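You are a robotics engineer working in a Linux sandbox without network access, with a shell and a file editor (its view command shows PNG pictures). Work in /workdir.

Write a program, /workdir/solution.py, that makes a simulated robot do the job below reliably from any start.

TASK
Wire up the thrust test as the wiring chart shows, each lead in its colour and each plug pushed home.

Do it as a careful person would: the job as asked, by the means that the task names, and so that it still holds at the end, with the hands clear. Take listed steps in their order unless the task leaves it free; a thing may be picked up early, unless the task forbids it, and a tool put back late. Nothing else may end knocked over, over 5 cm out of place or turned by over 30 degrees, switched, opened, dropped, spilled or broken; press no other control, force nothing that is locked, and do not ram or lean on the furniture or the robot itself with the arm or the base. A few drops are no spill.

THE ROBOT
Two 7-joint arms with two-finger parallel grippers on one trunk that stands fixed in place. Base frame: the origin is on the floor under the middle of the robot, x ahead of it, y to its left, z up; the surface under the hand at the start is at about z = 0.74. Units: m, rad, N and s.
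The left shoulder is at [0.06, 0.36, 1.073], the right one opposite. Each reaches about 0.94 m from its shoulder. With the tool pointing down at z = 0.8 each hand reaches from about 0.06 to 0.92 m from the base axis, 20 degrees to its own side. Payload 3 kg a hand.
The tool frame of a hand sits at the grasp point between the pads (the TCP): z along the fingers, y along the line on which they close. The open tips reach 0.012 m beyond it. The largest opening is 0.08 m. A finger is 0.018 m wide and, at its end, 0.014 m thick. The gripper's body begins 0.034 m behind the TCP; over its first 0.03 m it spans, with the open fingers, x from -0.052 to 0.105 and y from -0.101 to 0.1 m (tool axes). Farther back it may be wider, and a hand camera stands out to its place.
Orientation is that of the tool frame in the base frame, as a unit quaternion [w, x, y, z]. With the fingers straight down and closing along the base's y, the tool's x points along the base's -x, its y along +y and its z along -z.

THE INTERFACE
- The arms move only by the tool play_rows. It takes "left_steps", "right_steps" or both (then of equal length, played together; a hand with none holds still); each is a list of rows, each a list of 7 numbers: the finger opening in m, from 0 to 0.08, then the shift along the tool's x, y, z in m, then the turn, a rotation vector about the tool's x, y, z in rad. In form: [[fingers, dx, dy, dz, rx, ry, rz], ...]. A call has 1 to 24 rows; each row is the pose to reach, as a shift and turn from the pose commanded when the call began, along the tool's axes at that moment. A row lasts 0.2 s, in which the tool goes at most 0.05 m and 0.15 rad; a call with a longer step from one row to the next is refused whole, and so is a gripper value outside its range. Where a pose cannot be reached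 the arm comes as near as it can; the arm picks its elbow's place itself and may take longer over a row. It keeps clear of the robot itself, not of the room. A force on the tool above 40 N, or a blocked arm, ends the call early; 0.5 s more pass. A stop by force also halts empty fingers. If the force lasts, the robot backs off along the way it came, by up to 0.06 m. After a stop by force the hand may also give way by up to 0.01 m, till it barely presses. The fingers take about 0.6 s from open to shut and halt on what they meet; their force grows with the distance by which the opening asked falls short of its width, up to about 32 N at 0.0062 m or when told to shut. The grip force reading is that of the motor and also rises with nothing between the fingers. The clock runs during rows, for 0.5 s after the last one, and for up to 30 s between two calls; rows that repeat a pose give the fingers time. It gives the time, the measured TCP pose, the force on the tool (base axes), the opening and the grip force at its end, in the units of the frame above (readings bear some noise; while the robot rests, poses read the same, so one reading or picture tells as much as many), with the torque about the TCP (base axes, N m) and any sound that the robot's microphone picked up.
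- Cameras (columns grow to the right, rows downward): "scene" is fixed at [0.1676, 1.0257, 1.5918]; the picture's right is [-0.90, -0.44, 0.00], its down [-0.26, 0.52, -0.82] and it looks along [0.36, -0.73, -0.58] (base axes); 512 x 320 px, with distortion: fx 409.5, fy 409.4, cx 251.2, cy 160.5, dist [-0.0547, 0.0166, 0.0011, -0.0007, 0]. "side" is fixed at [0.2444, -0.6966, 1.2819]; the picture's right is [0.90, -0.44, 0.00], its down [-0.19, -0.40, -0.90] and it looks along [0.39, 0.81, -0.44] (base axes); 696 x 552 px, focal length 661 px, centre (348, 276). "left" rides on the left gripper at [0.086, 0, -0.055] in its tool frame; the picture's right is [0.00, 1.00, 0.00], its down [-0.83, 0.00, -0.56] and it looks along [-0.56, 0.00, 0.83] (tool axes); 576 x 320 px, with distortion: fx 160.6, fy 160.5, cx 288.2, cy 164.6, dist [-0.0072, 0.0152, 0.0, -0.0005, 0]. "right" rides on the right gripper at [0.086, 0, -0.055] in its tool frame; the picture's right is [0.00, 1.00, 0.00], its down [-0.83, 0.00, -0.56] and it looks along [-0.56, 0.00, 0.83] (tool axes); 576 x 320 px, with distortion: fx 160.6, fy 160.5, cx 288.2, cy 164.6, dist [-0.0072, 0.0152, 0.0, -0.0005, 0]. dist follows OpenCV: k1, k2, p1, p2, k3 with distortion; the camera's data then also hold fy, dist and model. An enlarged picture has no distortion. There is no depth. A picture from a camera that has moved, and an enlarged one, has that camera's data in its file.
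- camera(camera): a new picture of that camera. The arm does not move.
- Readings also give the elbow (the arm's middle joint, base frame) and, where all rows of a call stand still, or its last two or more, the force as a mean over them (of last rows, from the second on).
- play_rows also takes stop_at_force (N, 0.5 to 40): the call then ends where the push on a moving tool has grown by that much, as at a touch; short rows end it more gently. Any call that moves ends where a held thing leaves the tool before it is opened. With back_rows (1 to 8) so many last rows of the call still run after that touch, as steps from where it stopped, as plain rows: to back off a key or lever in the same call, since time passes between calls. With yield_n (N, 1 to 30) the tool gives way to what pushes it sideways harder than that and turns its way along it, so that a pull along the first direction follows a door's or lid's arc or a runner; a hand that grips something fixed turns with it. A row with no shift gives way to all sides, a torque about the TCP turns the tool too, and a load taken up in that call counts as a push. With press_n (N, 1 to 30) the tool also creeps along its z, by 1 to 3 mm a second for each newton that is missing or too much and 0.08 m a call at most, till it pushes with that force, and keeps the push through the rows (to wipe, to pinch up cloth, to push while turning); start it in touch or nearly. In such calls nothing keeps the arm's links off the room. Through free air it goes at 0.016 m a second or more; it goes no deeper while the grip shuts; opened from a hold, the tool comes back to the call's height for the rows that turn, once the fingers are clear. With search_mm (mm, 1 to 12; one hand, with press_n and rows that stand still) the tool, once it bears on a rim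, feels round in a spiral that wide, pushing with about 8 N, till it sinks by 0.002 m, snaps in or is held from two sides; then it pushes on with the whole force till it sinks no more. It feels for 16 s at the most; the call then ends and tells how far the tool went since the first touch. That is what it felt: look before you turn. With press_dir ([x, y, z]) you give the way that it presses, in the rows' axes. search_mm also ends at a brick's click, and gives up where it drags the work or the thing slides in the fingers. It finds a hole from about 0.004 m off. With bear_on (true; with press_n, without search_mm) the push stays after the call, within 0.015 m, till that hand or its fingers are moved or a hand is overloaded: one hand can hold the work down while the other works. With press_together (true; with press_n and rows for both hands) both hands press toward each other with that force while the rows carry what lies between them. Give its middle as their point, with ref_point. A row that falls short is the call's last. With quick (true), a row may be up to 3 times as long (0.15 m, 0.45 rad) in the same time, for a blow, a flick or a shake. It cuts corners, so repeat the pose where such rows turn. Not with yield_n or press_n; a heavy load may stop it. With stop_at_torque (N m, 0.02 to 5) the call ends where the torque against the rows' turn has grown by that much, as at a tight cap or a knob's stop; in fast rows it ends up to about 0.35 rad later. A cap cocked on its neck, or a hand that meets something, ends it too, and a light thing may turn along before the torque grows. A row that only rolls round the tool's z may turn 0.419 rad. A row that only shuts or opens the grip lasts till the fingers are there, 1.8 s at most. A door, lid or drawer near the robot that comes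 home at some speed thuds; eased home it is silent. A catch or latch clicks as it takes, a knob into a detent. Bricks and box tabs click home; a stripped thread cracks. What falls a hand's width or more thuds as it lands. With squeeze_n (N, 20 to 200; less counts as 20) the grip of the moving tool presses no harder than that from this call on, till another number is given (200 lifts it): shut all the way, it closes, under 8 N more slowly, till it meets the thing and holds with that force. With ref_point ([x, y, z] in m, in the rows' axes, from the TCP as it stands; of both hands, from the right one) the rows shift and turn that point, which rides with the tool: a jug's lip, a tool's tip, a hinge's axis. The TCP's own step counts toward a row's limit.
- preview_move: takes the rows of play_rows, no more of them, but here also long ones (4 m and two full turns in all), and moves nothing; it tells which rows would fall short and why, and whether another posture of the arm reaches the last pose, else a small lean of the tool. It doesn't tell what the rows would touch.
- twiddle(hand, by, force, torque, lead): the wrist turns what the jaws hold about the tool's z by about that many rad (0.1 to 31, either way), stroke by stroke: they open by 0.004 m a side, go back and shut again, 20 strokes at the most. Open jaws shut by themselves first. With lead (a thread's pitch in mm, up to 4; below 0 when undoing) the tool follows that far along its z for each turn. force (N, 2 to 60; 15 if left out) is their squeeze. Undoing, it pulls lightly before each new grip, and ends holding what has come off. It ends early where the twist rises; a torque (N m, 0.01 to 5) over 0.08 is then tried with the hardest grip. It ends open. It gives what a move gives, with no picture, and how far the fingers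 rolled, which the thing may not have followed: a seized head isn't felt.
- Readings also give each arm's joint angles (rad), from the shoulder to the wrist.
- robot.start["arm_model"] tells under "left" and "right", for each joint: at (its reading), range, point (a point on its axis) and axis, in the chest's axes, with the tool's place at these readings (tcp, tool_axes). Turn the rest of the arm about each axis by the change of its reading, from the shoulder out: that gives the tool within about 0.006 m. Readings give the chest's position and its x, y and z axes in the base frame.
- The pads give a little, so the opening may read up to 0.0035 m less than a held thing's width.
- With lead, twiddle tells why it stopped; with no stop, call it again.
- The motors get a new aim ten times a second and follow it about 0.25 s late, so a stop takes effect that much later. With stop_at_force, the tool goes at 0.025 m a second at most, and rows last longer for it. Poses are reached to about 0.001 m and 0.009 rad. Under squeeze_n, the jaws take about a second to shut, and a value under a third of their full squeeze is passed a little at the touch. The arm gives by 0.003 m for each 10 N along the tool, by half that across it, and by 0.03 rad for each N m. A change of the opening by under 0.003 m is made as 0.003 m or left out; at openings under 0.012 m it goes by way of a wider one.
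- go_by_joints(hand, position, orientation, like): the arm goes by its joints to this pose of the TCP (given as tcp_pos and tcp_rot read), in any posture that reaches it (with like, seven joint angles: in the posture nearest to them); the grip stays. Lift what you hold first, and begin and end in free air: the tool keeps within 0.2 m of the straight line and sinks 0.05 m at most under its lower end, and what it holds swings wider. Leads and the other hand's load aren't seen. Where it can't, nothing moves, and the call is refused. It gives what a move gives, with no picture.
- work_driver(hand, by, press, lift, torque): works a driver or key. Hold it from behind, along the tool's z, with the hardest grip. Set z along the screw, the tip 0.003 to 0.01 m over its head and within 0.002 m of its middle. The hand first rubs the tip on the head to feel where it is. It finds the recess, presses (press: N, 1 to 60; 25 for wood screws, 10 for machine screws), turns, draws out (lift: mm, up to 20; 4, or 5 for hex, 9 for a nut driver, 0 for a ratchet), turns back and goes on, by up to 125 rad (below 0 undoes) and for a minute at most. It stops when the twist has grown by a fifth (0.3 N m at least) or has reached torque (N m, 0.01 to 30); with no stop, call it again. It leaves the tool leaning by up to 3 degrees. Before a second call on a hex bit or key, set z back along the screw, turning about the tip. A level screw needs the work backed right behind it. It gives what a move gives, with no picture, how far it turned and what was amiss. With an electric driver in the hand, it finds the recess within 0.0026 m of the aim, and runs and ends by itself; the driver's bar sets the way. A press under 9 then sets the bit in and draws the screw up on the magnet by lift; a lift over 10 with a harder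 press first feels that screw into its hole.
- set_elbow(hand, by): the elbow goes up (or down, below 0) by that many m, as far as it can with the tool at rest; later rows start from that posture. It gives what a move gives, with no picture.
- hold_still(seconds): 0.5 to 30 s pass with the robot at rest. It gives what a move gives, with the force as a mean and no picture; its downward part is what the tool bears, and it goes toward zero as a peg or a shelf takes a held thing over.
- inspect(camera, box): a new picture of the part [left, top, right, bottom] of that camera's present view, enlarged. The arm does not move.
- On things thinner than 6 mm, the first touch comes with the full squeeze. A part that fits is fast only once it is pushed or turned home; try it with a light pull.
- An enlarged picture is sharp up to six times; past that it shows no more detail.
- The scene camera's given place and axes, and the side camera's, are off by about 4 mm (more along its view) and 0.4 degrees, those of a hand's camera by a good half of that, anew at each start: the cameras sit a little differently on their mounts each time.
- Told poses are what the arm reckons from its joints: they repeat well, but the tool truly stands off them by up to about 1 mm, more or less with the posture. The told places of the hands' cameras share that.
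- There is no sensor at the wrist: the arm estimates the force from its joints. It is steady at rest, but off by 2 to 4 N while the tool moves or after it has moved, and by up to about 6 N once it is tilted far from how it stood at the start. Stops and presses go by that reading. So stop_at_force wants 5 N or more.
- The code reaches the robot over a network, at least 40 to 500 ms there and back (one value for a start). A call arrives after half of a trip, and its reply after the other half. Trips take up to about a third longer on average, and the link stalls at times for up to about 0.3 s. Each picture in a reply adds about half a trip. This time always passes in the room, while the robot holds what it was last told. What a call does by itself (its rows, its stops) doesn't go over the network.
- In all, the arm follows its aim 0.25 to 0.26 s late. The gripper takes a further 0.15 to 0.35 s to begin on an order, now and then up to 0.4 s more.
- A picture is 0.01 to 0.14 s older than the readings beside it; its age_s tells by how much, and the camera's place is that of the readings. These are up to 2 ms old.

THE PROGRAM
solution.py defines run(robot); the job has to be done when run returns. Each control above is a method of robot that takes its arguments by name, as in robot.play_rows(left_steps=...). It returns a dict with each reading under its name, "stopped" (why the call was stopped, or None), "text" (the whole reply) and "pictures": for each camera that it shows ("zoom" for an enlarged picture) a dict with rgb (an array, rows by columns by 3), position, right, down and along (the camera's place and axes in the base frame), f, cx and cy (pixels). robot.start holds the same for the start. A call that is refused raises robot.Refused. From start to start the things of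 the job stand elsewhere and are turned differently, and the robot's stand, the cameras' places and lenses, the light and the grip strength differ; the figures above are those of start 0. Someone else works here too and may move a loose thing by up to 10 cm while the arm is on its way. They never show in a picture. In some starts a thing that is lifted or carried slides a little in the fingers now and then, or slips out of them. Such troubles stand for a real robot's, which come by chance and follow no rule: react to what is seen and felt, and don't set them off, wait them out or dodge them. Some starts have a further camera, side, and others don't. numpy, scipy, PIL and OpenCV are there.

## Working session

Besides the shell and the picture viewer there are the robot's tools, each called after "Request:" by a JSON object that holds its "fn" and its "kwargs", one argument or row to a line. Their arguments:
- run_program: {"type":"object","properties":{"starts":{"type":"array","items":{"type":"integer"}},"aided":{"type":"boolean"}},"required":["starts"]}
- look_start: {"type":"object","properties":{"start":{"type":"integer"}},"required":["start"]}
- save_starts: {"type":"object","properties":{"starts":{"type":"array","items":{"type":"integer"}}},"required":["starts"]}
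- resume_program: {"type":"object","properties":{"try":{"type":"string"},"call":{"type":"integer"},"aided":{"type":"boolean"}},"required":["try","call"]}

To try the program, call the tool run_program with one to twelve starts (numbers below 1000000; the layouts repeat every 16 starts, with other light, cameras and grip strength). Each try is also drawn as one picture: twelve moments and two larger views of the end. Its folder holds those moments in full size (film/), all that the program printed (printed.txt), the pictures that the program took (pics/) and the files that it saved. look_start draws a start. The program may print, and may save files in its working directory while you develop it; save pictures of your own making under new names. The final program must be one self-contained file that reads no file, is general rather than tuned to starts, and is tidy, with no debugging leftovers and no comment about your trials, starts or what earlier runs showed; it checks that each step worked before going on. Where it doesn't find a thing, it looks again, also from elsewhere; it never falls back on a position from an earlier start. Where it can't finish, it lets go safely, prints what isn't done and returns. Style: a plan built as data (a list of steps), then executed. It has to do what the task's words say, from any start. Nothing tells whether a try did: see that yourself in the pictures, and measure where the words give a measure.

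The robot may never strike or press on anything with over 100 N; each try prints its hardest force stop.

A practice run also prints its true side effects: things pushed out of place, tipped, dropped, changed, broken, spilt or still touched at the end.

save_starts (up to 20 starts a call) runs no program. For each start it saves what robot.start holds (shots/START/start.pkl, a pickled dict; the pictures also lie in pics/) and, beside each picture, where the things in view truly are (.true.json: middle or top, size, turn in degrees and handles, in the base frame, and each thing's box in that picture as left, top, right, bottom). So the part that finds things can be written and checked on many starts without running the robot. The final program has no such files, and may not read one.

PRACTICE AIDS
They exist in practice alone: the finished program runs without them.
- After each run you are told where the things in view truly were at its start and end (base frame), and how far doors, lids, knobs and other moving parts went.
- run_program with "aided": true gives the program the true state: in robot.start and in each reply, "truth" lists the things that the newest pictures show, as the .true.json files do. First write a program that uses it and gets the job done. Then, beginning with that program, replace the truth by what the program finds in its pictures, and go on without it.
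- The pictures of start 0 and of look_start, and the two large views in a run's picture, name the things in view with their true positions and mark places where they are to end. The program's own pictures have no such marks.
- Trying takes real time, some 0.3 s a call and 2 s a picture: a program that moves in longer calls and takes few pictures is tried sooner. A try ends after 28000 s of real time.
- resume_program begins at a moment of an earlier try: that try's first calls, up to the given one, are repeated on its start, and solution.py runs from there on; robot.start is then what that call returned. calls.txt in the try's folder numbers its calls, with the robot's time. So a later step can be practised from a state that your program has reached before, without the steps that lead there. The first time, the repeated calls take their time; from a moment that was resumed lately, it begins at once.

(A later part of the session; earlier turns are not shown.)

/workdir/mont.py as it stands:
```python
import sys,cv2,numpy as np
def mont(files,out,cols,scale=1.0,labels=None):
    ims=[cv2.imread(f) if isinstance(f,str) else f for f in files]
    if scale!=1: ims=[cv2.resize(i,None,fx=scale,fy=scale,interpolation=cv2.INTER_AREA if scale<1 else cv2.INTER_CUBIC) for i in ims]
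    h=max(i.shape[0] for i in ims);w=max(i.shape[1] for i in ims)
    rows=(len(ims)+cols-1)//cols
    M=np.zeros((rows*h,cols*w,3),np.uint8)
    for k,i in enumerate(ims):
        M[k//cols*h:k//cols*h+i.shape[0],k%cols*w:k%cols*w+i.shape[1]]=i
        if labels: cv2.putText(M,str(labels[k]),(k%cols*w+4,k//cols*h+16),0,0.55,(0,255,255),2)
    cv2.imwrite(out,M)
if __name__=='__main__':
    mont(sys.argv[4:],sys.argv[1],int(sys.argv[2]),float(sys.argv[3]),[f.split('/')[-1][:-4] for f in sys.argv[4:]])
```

View /workdir/v/side0.png

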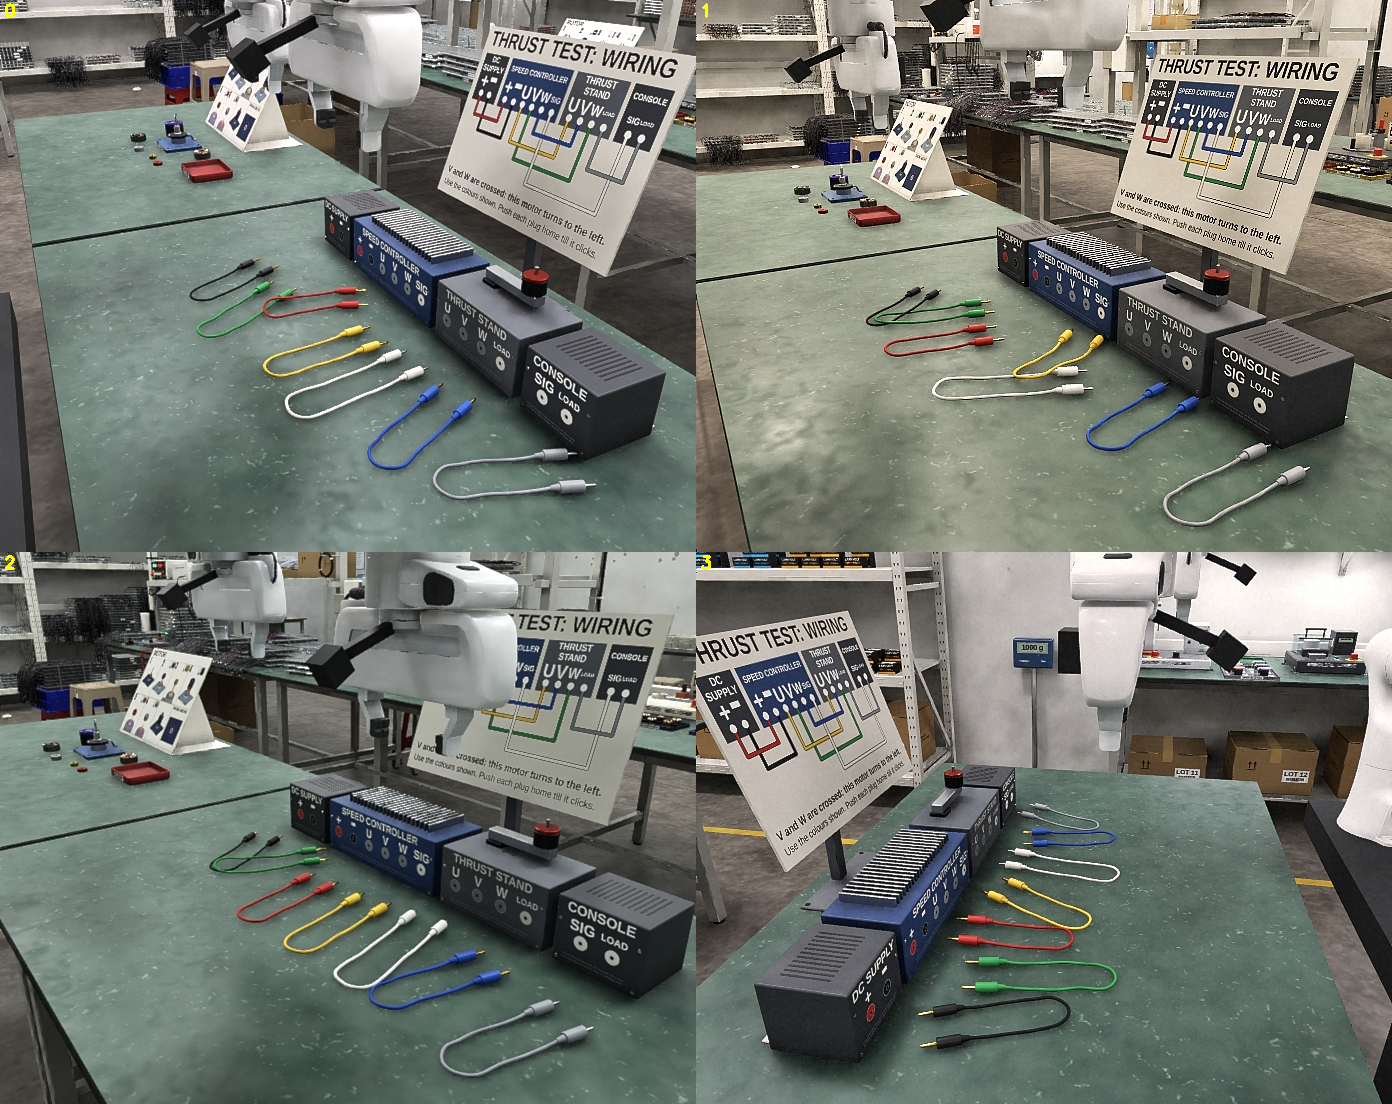

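View /workdir/v/side1.png

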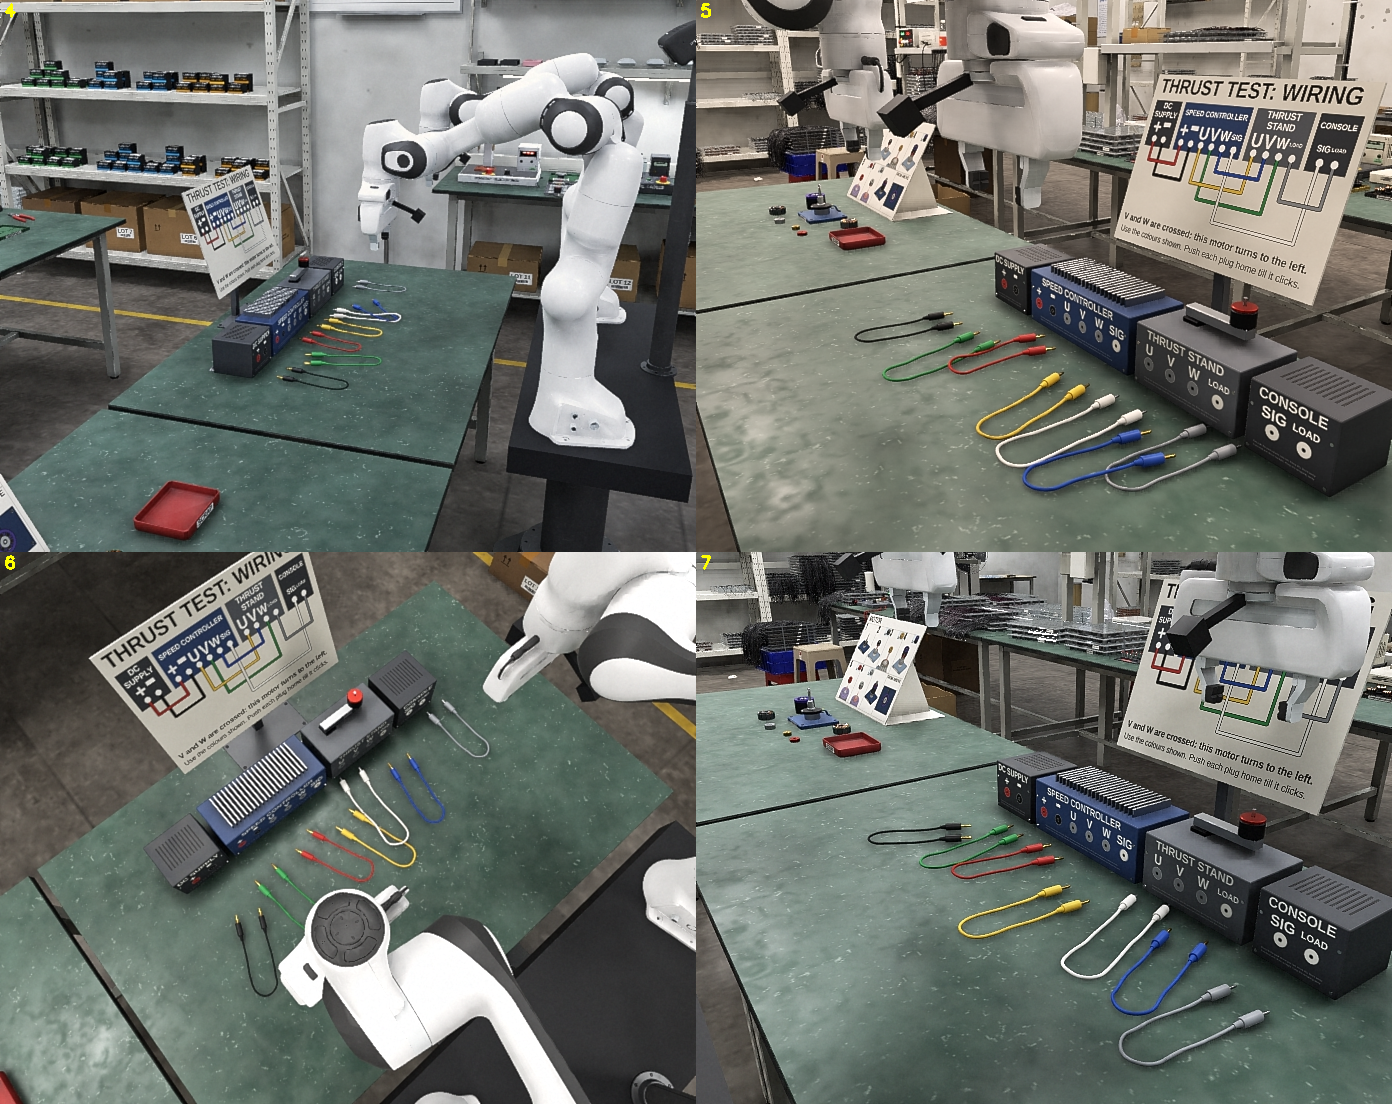

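View /workdir/v/scene.png

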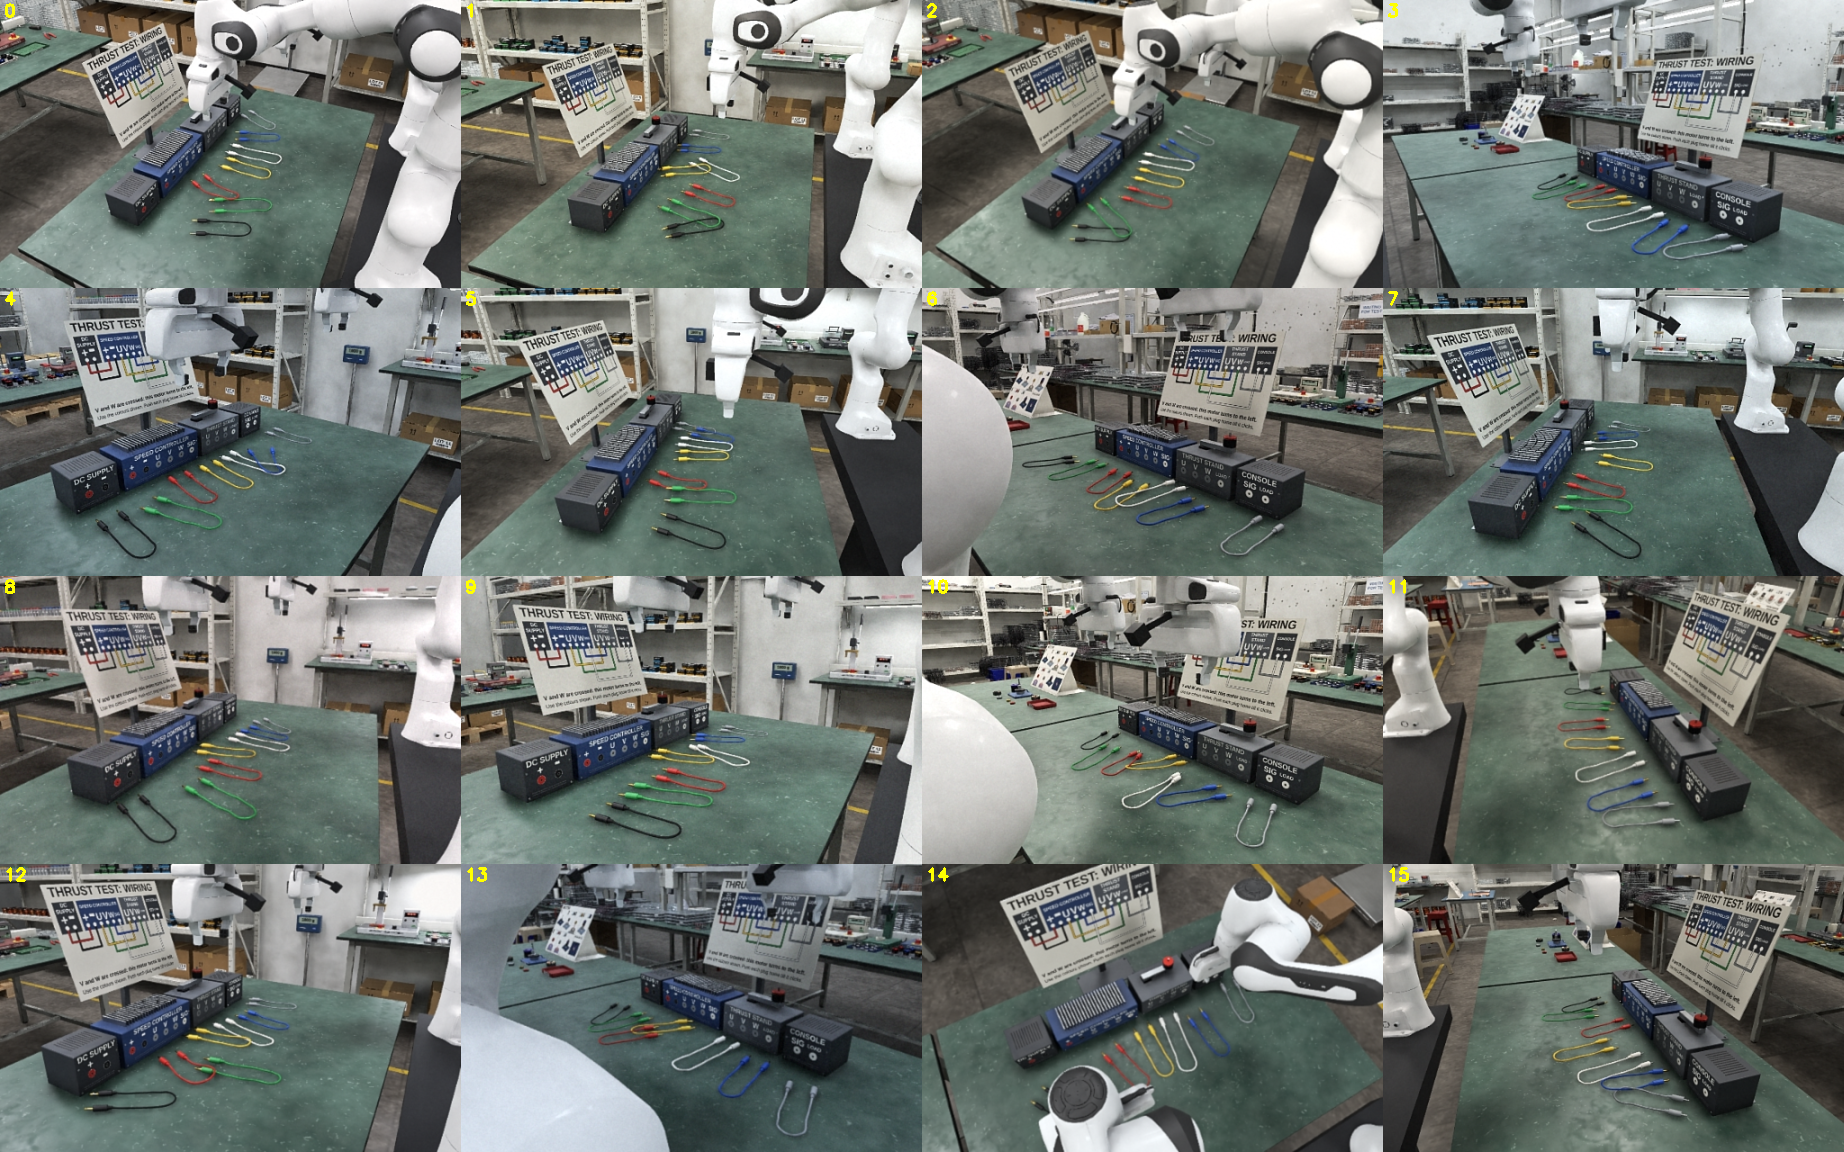

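```bash
cd /workdir; python3 -c "
import json,glob
names={}
for i in range(16):
    T={}
    for f in glob.glob(f'shots/{i}/pics/*.true.json'):
        for t in json.load(open(f))['things']:
            T[(t['name'],tuple(t['centre']))]=t
            names.setdefault(t['name'],set()).add(i)
    if i in (0,1,5):
        print(i)
        for k in sorted(T): print('  ',{a:b for a,b in T[k].items() if a not in('box',)})
print(names)
"
```

```text
0
   {'name': 'black lead', 'centre': [0.502, 0.347, 0.743], 'corners': [[0.575, 0.352, 0.746], [0.553, 0.399, 0.746], [0.448, 0.342, 0.742], [0.464, 0.31, 0.742]], 'top_z': 0.746}
   {'name': 'black plug', 'centre': [0.576, 0.41, 0.746], 'size': [0.013, 0.013, 0.056], 'yaw': -65.0, 'tilt': 90, 'foot_top_z': [0.74, 0.753]}
   {'name': 'black plug', 'centre': [0.598, 0.363, 0.746], 'size': [0.013, 0.013, 0.056], 'yaw': -65.0, 'tilt': 90, 'foot_top_z': [0.74, 0.753]}
   {'name': 'blue lead', 'centre': [0.591, -0.152, 0.743], 'corners': [[0.663, -0.149, 0.746], [0.643, -0.101, 0.746], [0.538, -0.155, 0.742], [0.55, -0.19, 0.742]], 'top_z': 0.746}
   {'name': 'green lead', 'centre': [0.492, 0.231, 0.742], 'corners': [[0.573, 0.246, 0.746], [0.547, 0.291, 0.746], [0.428, 0.219, 0.742], [0.442, 0.188, 0.742]], 'top_z': 0.746}
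   {'name': 'green plug', 'centre': [0.569, 0.304, 0.746], 'size': [0.013, 0.013, 0.056], 'yaw': -60.0, 'tilt': 90, 'foot_top_z': [0.74, 0.753]}
   {'name': 'green plug', 'centre': [0.595, 0.259, 0.746], 'size': [0.013, 0.013, 0.056], 'yaw': -60.0, 'tilt': 90, 'foot_top_z': [0.74, 0.753]}
   {'name': 'red lead', 'centre': [0.601, 0.221, 0.745], 'corners': [[0.677, 0.233, 0.746], [0.551, 0.239, 0.751], [0.544, 0.208, 0.744], [0.657, 0.185, 0.746]], 'top_z': 0.752}
   {'name': 'red plug', 'centre': [0.681, 0.175, 0.746], 'size': [0.013, 0.013, 0.056], 'yaw': -113.0, 'tilt': 90, 'foot_top_z': [0.74, 0.753]}
   {'name': 'red plug', 'centre': [0.701, 0.223, 0.746], 'size': [0.013, 0.013, 0.056], 'yaw': -112.0, 'tilt': 90, 'foot_top_z': [0.74, 0.753]}
   {'name': 'white lead', 'centre': [0.557, -0.029, 0.742], 'corners': [[0.647, -0.044, 0.746], [0.641, 0.007, 0.746], [0.489, -0.014, 0.742], [0.49, -0.056, 0.742]], 'top_z': 0.746}
   {'name': 'white plug', 'centre': [0.664, 0.01, 0.746], 'size': [0.013, 0.013, 0.052], 'yaw': -83.0, 'tilt': 90, 'foot_top_z': [0.74, 0.753]}
   {'name': 'white plug', 'centre': [0.671, -0.042, 0.746], 'size': [0.013, 0.013, 0.052], 'yaw': -83.0, 'tilt': 90, 'foot_top_z': [0.74, 0.753]}
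   {'name': 'yellow lead', 'centre': [0.55, 0.067, 0.742], 'corners': [[0.624, 0.045, 0.746], [0.622, 0.097, 0.746], [0.492, 0.081, 0.742], [0.496, 0.044, 0.742]], 'top_z': 0.746}
   {'name': 'yellow plug', 'centre': [0.648, 0.098, 0.746], 'size': [0.013, 0.013, 0.056], 'yaw': -87.0, 'tilt': 90, 'foot_top_z': [0.74, 0.753]}
   {'name': 'yellow plug', 'centre': [0.65, 0.046, 0.746], 'size': [0.013, 0.013, 0.056], 'yaw': -87.0, 'tilt': 90, 'foot_top_z': [0.74, 0.753]}
1
   {'name': 'black lead', 'centre': [0.504, 0.344, 0.744], 'corners': [[0.571, 0.367, 0.748], [0.546, 0.401, 0.746], [0.451, 0.328, 0.742], [0.469, 0.301, 0.743]], 'top_z': 0.748}
   {'name': 'black plug', 'centre': [0.567, 0.416, 0.746], 'size': [0.013, 0.013, 0.056], 'yaw': -54.0, 'tilt': 90, 'foot_top_z': [0.74, 0.753]}
   {'name': 'black plug', 'centre': [0.591, 0.384, 0.747], 'size': [0.013, 0.013, 0.056], 'yaw': -50.0, 'tilt': 88, 'foot_top_z': [0.739, 0.755]}
   {'name': 'blue lead', 'centre': [0.636, -0.151, 0.743], 'corners': [[0.708, -0.16, 0.746], [0.696, -0.11, 0.746], [0.582, -0.149, 0.742], [0.589, -0.181, 0.742]], 'top_z': 0.746}
   {'name': 'green lead', 'centre': [0.532, 0.306, 0.744], 'corners': [[0.615, 0.312, 0.746], [0.479, 0.341, 0.743], [0.468, 0.306, 0.747], [0.6, 0.264, 0.746]], 'top_z': 0.747}
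   {'name': 'green plug', 'centre': [0.625, 0.258, 0.746], 'size': [0.013, 0.013, 0.056], 'yaw': -105.0, 'tilt': 90, 'foot_top_z': [0.739, 0.754]}
   {'name': 'green plug', 'centre': [0.64, 0.306, 0.746], 'size': [0.013, 0.013, 0.056], 'yaw': -103.0, 'tilt': 90, 'foot_top_z': [0.739, 0.754]}
   {'name': 'red lead', 'centre': [0.502, 0.194, 0.743], 'corners': [[0.574, 0.205, 0.746], [0.457, 0.222, 0.742], [0.45, 0.182, 0.742], [0.563, 0.154, 0.746]], 'top_z': 0.746}
   {'name': 'red plug', 'centre': [0.588, 0.148, 0.746], 'size': [0.013, 0.013, 0.056], 'yaw': -103.0, 'tilt': 90, 'foot_top_z': [0.74, 0.753]}
   {'name': 'red plug', 'centre': [0.6, 0.199, 0.746], 'size': [0.013, 0.013, 0.056], 'yaw': -103.0, 'tilt': 90, 'foot_top_z': [0.74, 0.753]}
   {'name': 'white lead', 'centre': [0.533, 0.021, 0.742], 'corners': [[0.624, 0.008, 0.746], [0.483, 0.069, 0.742], [0.462, 0.031, 0.742], [0.603, -0.039, 0.746]], 'top_z': 0.746}
   {'name': 'white plug', 'centre': [0.624, -0.049, 0.746], 'size': [0.013, 0.013, 0.052], 'yaw': -114.0, 'tilt': 90, 'foot_top_z': [0.74, 0.753]}
   {'name': 'white plug', 'centre': [0.646, -0.002, 0.746], 'size': [0.013, 0.013, 0.052], 'yaw': -114.0, 'tilt': 90, 'foot_top_z': [0.74, 0.753]}
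   {'name': 'yellow lead', 'centre': [0.636, 0.036, 0.746], 'corners': [[0.716, 0.046, 0.746], [0.685, 0.088, 0.746], [0.575, 0.028, 0.746], [0.593, -0.003, 0.752]], 'top_z': 0.753}
   {'name': 'yellow plug', 'centre': [0.706, 0.104, 0.746], 'size': [0.013, 0.013, 0.056], 'yaw': -54.0, 'tilt': 90, 'foot_top_z': [0.74, 0.753]}
   {'name': 'yellow plug', 'centre': [0.737, 0.062, 0.746], 'size': [0.013, 0.013, 0.056], 'yaw': -54.0, 'tilt': 90, 'foot_top_z': [0.74, 0.753]}
5
   {'name': 'black lead', 'centre': [0.573, 0.358, 0.743], 'corners': [[0.643, 0.375, 0.746], [0.524, 0.382, 0.742], [0.521, 0.347, 0.742], [0.637, 0.324, 0.746]], 'top_z': 0.746}
   {'name': 'black plug', 'centre': [0.663, 0.32, 0.746], 'size': [0.013, 0.013, 0.056], 'yaw': -97.0, 'tilt': 90, 'foot_top_z': [0.74, 0.753]}
   {'name': 'black plug', 'centre': [0.669, 0.372, 0.746], 'size': [0.013, 0.013, 0.056], 'yaw': -97.0, 'tilt': 90, 'foot_top_z': [0.74, 0.753]}
   {'name': 'blue lead', 'centre': [0.607, -0.136, 0.744], 'corners': [[0.679, -0.121, 0.746], [0.557, -0.113, 0.742], [0.552, -0.145, 0.743], [0.669, -0.173, 0.748]], 'top_z': 0.748}
   {'name': 'green lead', 'centre': [0.575, 0.211, 0.742], 'corners': [[0.656, 0.202, 0.746], [0.645, 0.253, 0.746], [0.51, 0.218, 0.742], [0.514, 0.185, 0.742]], 'top_z': 0.746}
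   {'name': 'green plug', 'centre': [0.67, 0.259, 0.746], 'size': [0.013, 0.013, 0.056], 'yaw': -77.0, 'tilt': 90, 'foot_top_z': [0.74, 0.753]}
   {'name': 'green plug', 'centre': [0.682, 0.208, 0.746], 'size': [0.013, 0.013, 0.056], 'yaw': -77.0, 'tilt': 90, 'foot_top_z': [0.74, 0.753]}
   {'name': 'red lead', 'centre': [0.657, 0.177, 0.744], 'corners': [[0.717, 0.153, 0.746], [0.73, 0.203, 0.746], [0.605, 0.187, 0.746], [0.606, 0.151, 0.742]], 'top_z': 0.747}
   {'name': 'red plug', 'centre': [0.742, 0.147, 0.746], 'size': [0.013, 0.013, 0.056], 'yaw': -104.0, 'tilt': 90, 'foot_top_z': [0.74, 0.753]}
   {'name': 'red plug', 'centre': [0.755, 0.197, 0.746], 'size': [0.013, 0.013, 0.056], 'yaw': -104.0, 'tilt': 90, 'foot_top_z': [0.74, 0.753]}
   {'name': 'white lead', 'centre': [0.621, -0.072, 0.742], 'corners': [[0.711, -0.092, 0.746], [0.707, -0.042, 0.746], [0.554, -0.052, 0.742], [0.554, -0.095, 0.742]], 'top_z': 0.746}
   {'name': 'white plug', 'centre': [0.731, -0.04, 0.746], 'size': [0.013, 0.013, 0.052], 'yaw': -84.0, 'tilt': 90, 'foot_top_z': [0.74, 0.753]}
   {'name': 'white plug', 'centre': [0.735, -0.091, 0.746], 'size': [0.013, 0.013, 0.052], 'yaw': -87.0, 'tilt': 90, 'foot_top_z': [0.74, 0.753]}
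   {'name': 'yellow lead', 'centre': [0.615, 0.001, 0.742], 'corners': [[0.69, -0.003, 0.746], [0.681, 0.045, 0.746], [0.556, 0.004, 0.742], [0.565, -0.032, 0.742]], 'top_z': 0.746}
   {'name': 'yellow plug', 'centre': [0.706, 0.054, 0.746], 'size': [0.013, 0.013, 0.056], 'yaw': -70.0, 'tilt': 90, 'foot_top_z': [0.74, 0.753]}
   {'name': 'yellow plug', 'centre': [0.715, 0.004, 0.746], 'size': [0.013, 0.013, 0.056], 'yaw': -74.0, 'tilt': 90, 'foot_top_z': [0.74, 0.753]}
{'black lead': {0, 1, 2, 3, 4, 5, 6, 7, 8, 9, 10, 11, 12, 13, 14, 15}, 'black plug': {0, 1, 2, 3, 4, 5, 6, 7, 8, 9, 10, 11, 12, 13, 14, 15}, 'green lead': {0, 1, 2, 3, 4, 5, 6, 7, 8, 9, 10, 11, 12, 13, 14, 15}, 'green plug': {0, 1, 2, 3, 4, 5, 6, 7, 8, 9, 10, 11, 12, 13, 14, 15}, 'red lead': {0, 1, 2, 3, 4, 5, 6, 7, 8, 9, 10, 11, 12, 13, 14, 15}, 'red plug': {0, 1, 2, 3, 4, 5, 6, 7, 8, 9, 10, 11, 12, 13, 14, 15}, 'yellow lead': {0, 1, 2, 3, 4, 5, 6, 7, 8, 9, 10, 11, 12, 13, 14, 15}, 'yellow plug': {0, 1, 2, 3, 4, 5, 6, 7, 8, 9, 10, 11, 12, 13, 14, 15}, 'white lead': {0, 1, 2, 3, 4, 5, 6, 7, 8, 9, 10, 11, 12, 13, 14, 15}, 'white plug': {0, 1, 2, 3, 4, 5, 6, 7, 8, 9, 10, 11, 12, 13, 14, 15}, 'blue lead': {0, 1, 2, 3, 4, 5, 6, 7, 8, 9, 10, 11, 12, 13, 14, 15}}
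```

```bash
cd /workdir; python3 -c "
from mont import mont
ids=list(range(8,12))
mont([f'shots/{i}/pics/000_side.png' for i in ids],f'v/side2.png',2,1.0,ids)
import cv2
a=cv2.imread('shots/5/pics/000_side.png')
cv2.imwrite('v/a.png',cv2.resize(a[60:510,280:696],None,fx=3,fy=3,interpolation=cv2.INTER_CUBIC))
"
```

```text
(no output)
```

View /workdir/v/a.png

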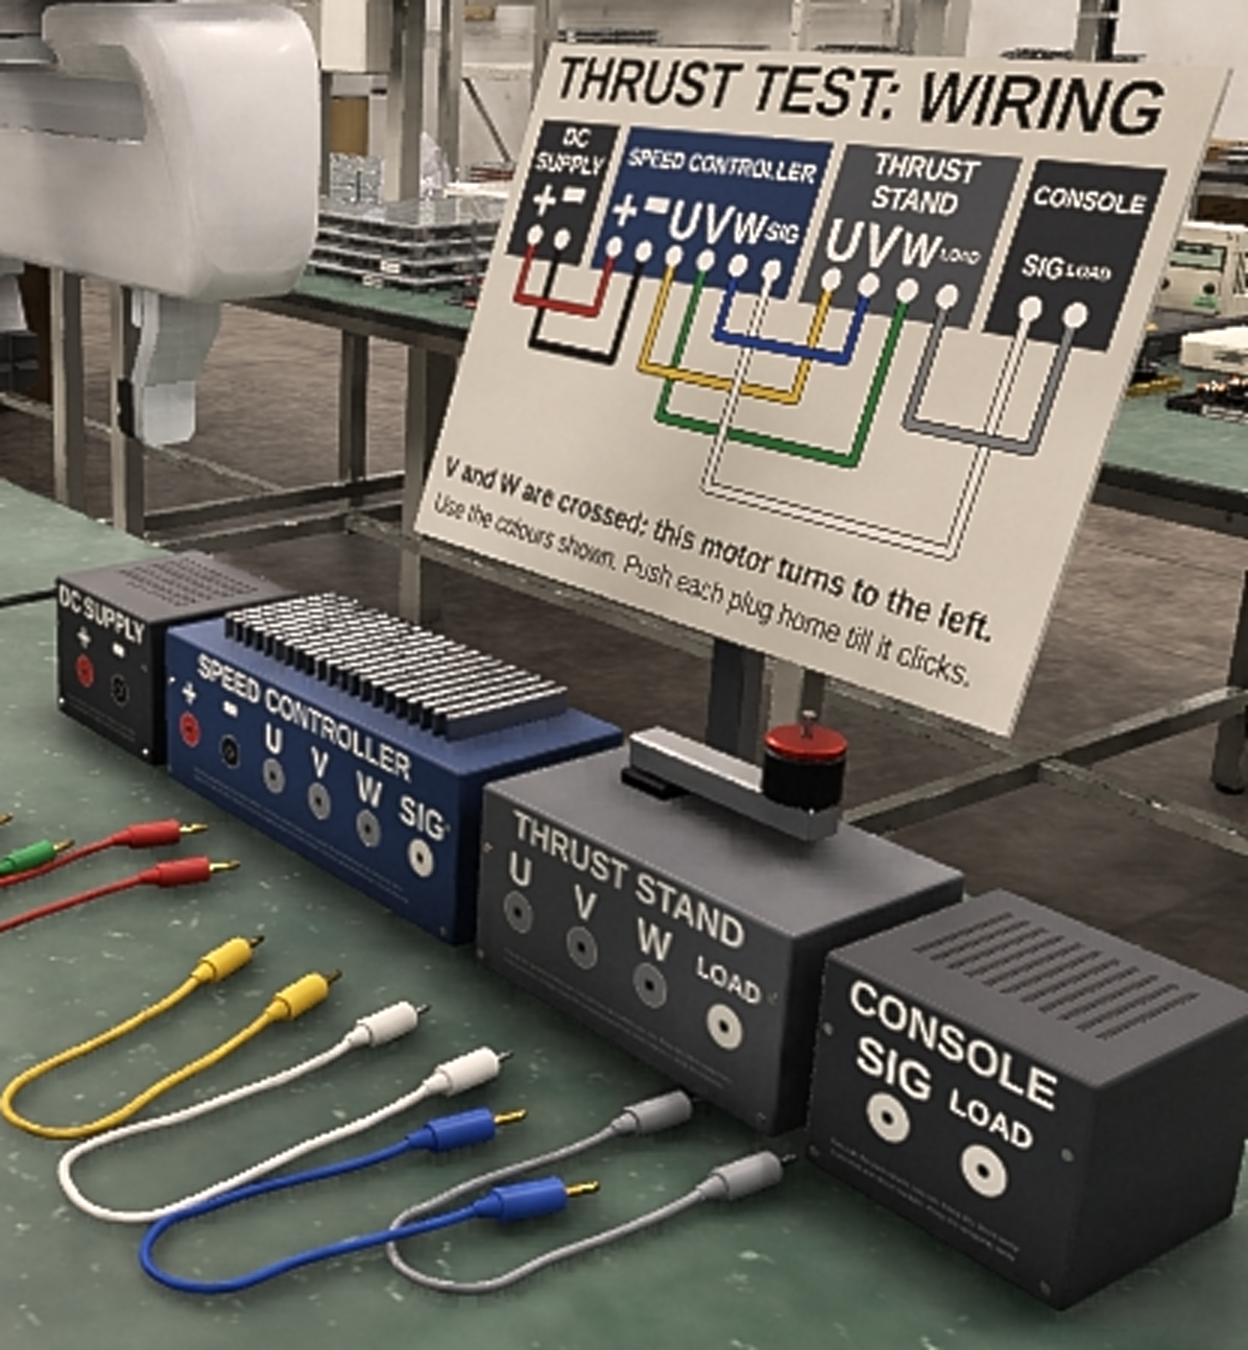

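View /workdir/v/side3.png

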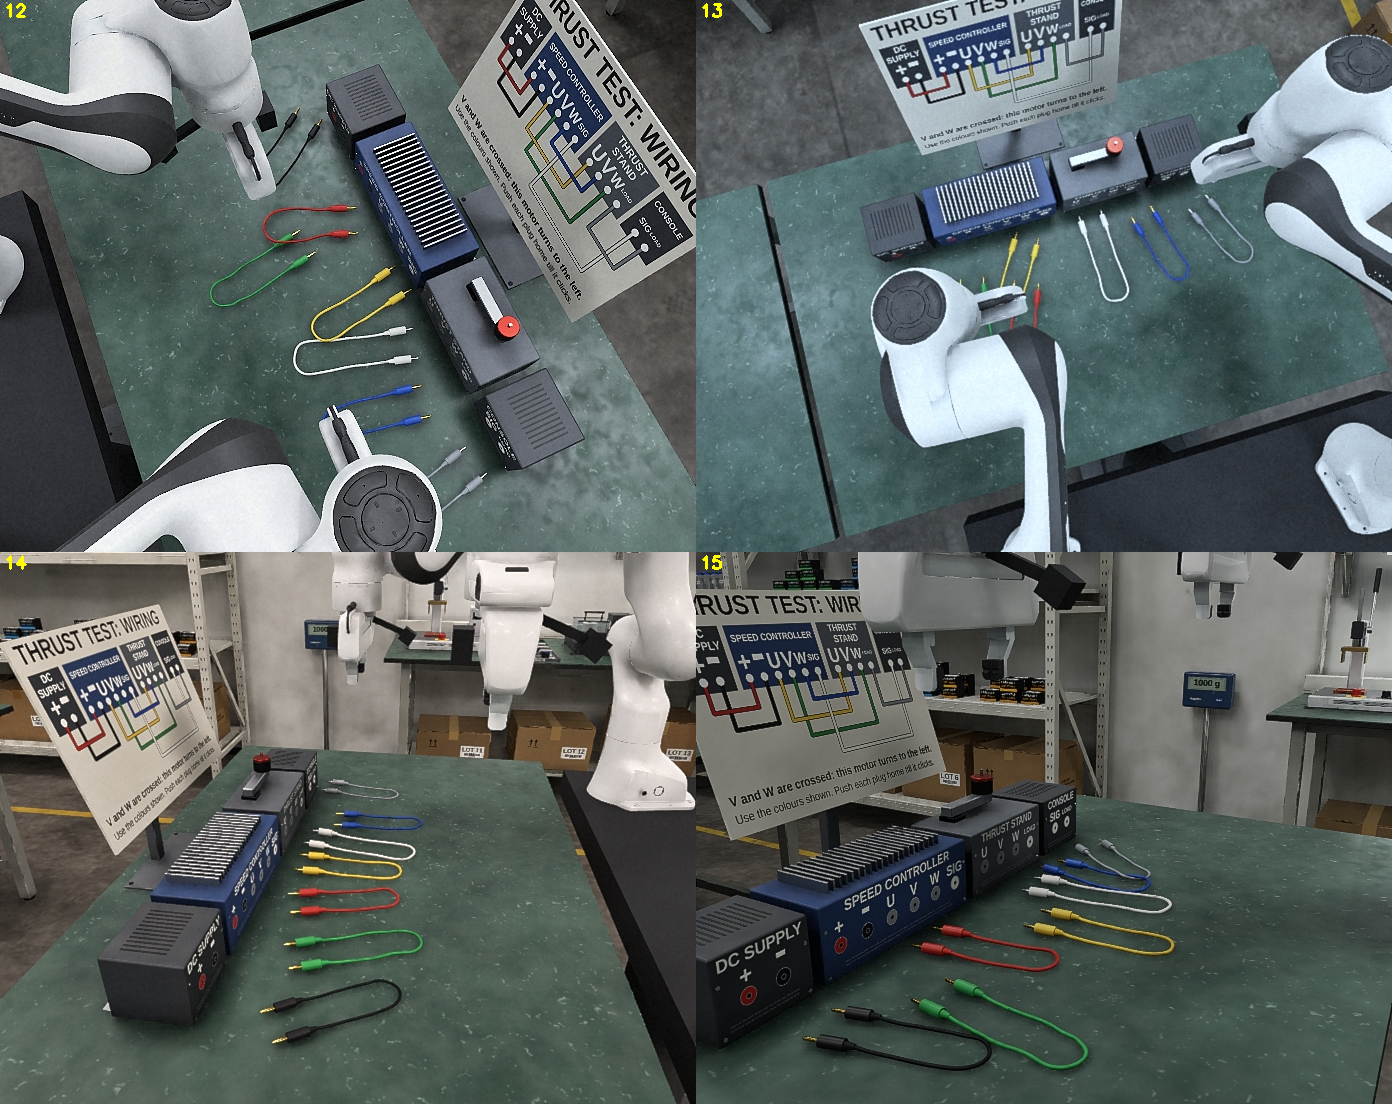

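```bash
cd /workdir; cat > geo.py <<'E'
import numpy as np,cv2,pickle,json
class Cam:
    def __init__(s,p):
        s.p=np.array(p['position'],float)
        R=np.array([p['right'],p['down'],p['along']],float)
        U,_,V=np.linalg.svd(R); s.R=U@V
        s.f=p['f'];s.fy=p.get('fy',p['f']) or p['f'];s.cx=p['cx'];s.cy=p['cy']
        s.d=np.array(p['dist'],float) if p.get('dist') is not None else np.zeros(5)
        s.rgb=p.get('rgb')
    def proj(s,P):
        P=np.asarray(P,float);c=(P-s.p)@s.R.T
        z=np.maximum(c[...,2],1e-6);x=c[...,0]/z;y=c[...,1]/z
        k1,k2,p1,p2,k3=s.d;r=x*x+y*y;g=1+r*(k1+r*(k2+r*k3))
        xd=x*g+2*p1*x*y+p2*(r+2*x*x);yd=y*g+p1*(r+2*y*y)+2*p2*x*y
        return np.stack([s.f*xd+s.cx,s.fy*yd+s.cy],-1)
    def ray(s,uv):
        uv=np.asarray(uv,float);xd=(uv[...,0]-s.cx)/s.f;yd=(uv[...,1]-s.cy)/s.fy;x,y=xd,yd
        k1,k2,p1,p2,k3=s.d
        for _ in range(15):
            r=x*x+y*y;g=1+r*(k1+r*(k2+r*k3))
            x,y=(xd-2*p1*x*y-p2*(r+2*x*x))/g,(yd-p1*(r+2*y*y)-2*p2*x*y)/g
        return np.stack([x,y,np.ones_like(x)],-1)@s.R
    def onplane(s,uv,p0,n):
        d=s.ray(uv);t=((np.asarray(p0)-s.p)@n)/(d@n);return s.p+d*t[...,None]
    def onz(s,uv,z): return s.onplane(uv,[0,0,z],np.array([0,0,1.]))
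    def rect(s,o,a,b,w,h):
        U,V=np.meshgrid(np.arange(w),np.arange(h))
        P=np.asarray(o)+U[...,None]*np.asarray(a)+V[...,None]*np.asarray(b)
        m=s.proj(P).astype(np.float32)
        return cv2.remap(s.rgb,m[...,0],m[...,1],cv2.INTER_CUBIC)
def load(png):
    p=json.load(open(png[:-4]+'.json'));p['rgb']=cv2.imread(png)[...,::-1].copy();return Cam(p)
def start(i): return pickle.load(open(f'/workdir/shots/{i}/start.pkl','rb'))
def save(n,rgb): cv2.imwrite(n,np.ascontiguousarray(rgb[...,::-1]))
E
python3 -c "
from geo import *
c=Cam(start(5)['pictures']['side'])
q=lambda u,v:np.array([280+u/3,60+v/3])
for n,(u,v) in dict(s0=(60,712),s1=(152,765),c0=(167,772),c1=(457,945),t0=(475,955),t1=(772,1135),k0=(805,1160),k1=(1060,1308),kb=(1230,1213)).items():
    print(n,c.onz(q(u,v),0.74).round(4))
A=c.onz(q(167,772),.74);B=c.onz(q(1060,1308),.74);d=(B-A)/np.linalg.norm(B-A);n=np.array([d[1],-d[0],0])
for k,(u,v) in enumerate([(84,670),(119,690),(189,728),(230,751),(273,776),(319,801),(368,829),(420,858),(517,912),(582,947),(650,985),(724,1026),(888,1118),(984,1171),(1098,1088),(465,780),(795,940),(57,578)]):
    P=c.onplane(q(u,v),A,n);print(k,P.round(4),round((P-A)@d,4))
ims=[]
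for i in range(16):
    s=start(i)
    c=Cam(s['pictures']['left'])
    ims.append(c.rect([1.0,0.55,0.74],[0,-.002,0],[-.002,0,0],500,330)[...,::-1])
from mont import mont
mont(ims,'v/a.png',4,1.0,range(16))
"
```

```text
s0 [0.8093 0.4224 0.74  ]
s1 [0.8117 0.3094 0.74  ]
c0 [0.8135 0.2947 0.74  ]
c1 [0.8147 0.021  0.74  ]
t0 [0.8153 0.0078 0.74  ]
t1 [ 0.8145 -0.184   0.74  ]
k0 [ 0.8115 -0.2041  0.74  ]
k1 [ 0.8147 -0.3197  0.74  ]
kb [ 0.9227 -0.3197  0.74  ]
0 [0.8133 0.3957 0.7765] -0.101
1 [0.8134 0.3513 0.7762] -0.0566
2 [0.8135 0.2695 0.7769] 0.0252
3 [0.8136 0.2255 0.7768] 0.0692
4 [0.8137 0.182  0.7762] 0.1127
5 [0.8138 0.1384 0.7766] 0.1563
6 [0.8139 0.0948 0.7762] 0.2
7 [0.8139 0.0515 0.7762] 0.2432
8 [ 0.8141 -0.022   0.7763] 0.3167
9 [ 0.8142 -0.0666  0.7769] 0.3613
10 [ 0.8142 -0.1098  0.7769] 0.4045
11 [ 0.8143 -0.1533  0.777 ] 0.448
12 [ 0.8145 -0.2383  0.7767] 0.5331
13 [ 0.8146 -0.282   0.7769] 0.5767
14 [ 0.8147 -0.3203  0.8317] 0.615
15 [0.814  0.0198 0.83  ] 0.2749
16 [ 0.8144 -0.1852  0.8313] 0.4799
17 [0.8132 0.4291 0.8302] -0.1344
```

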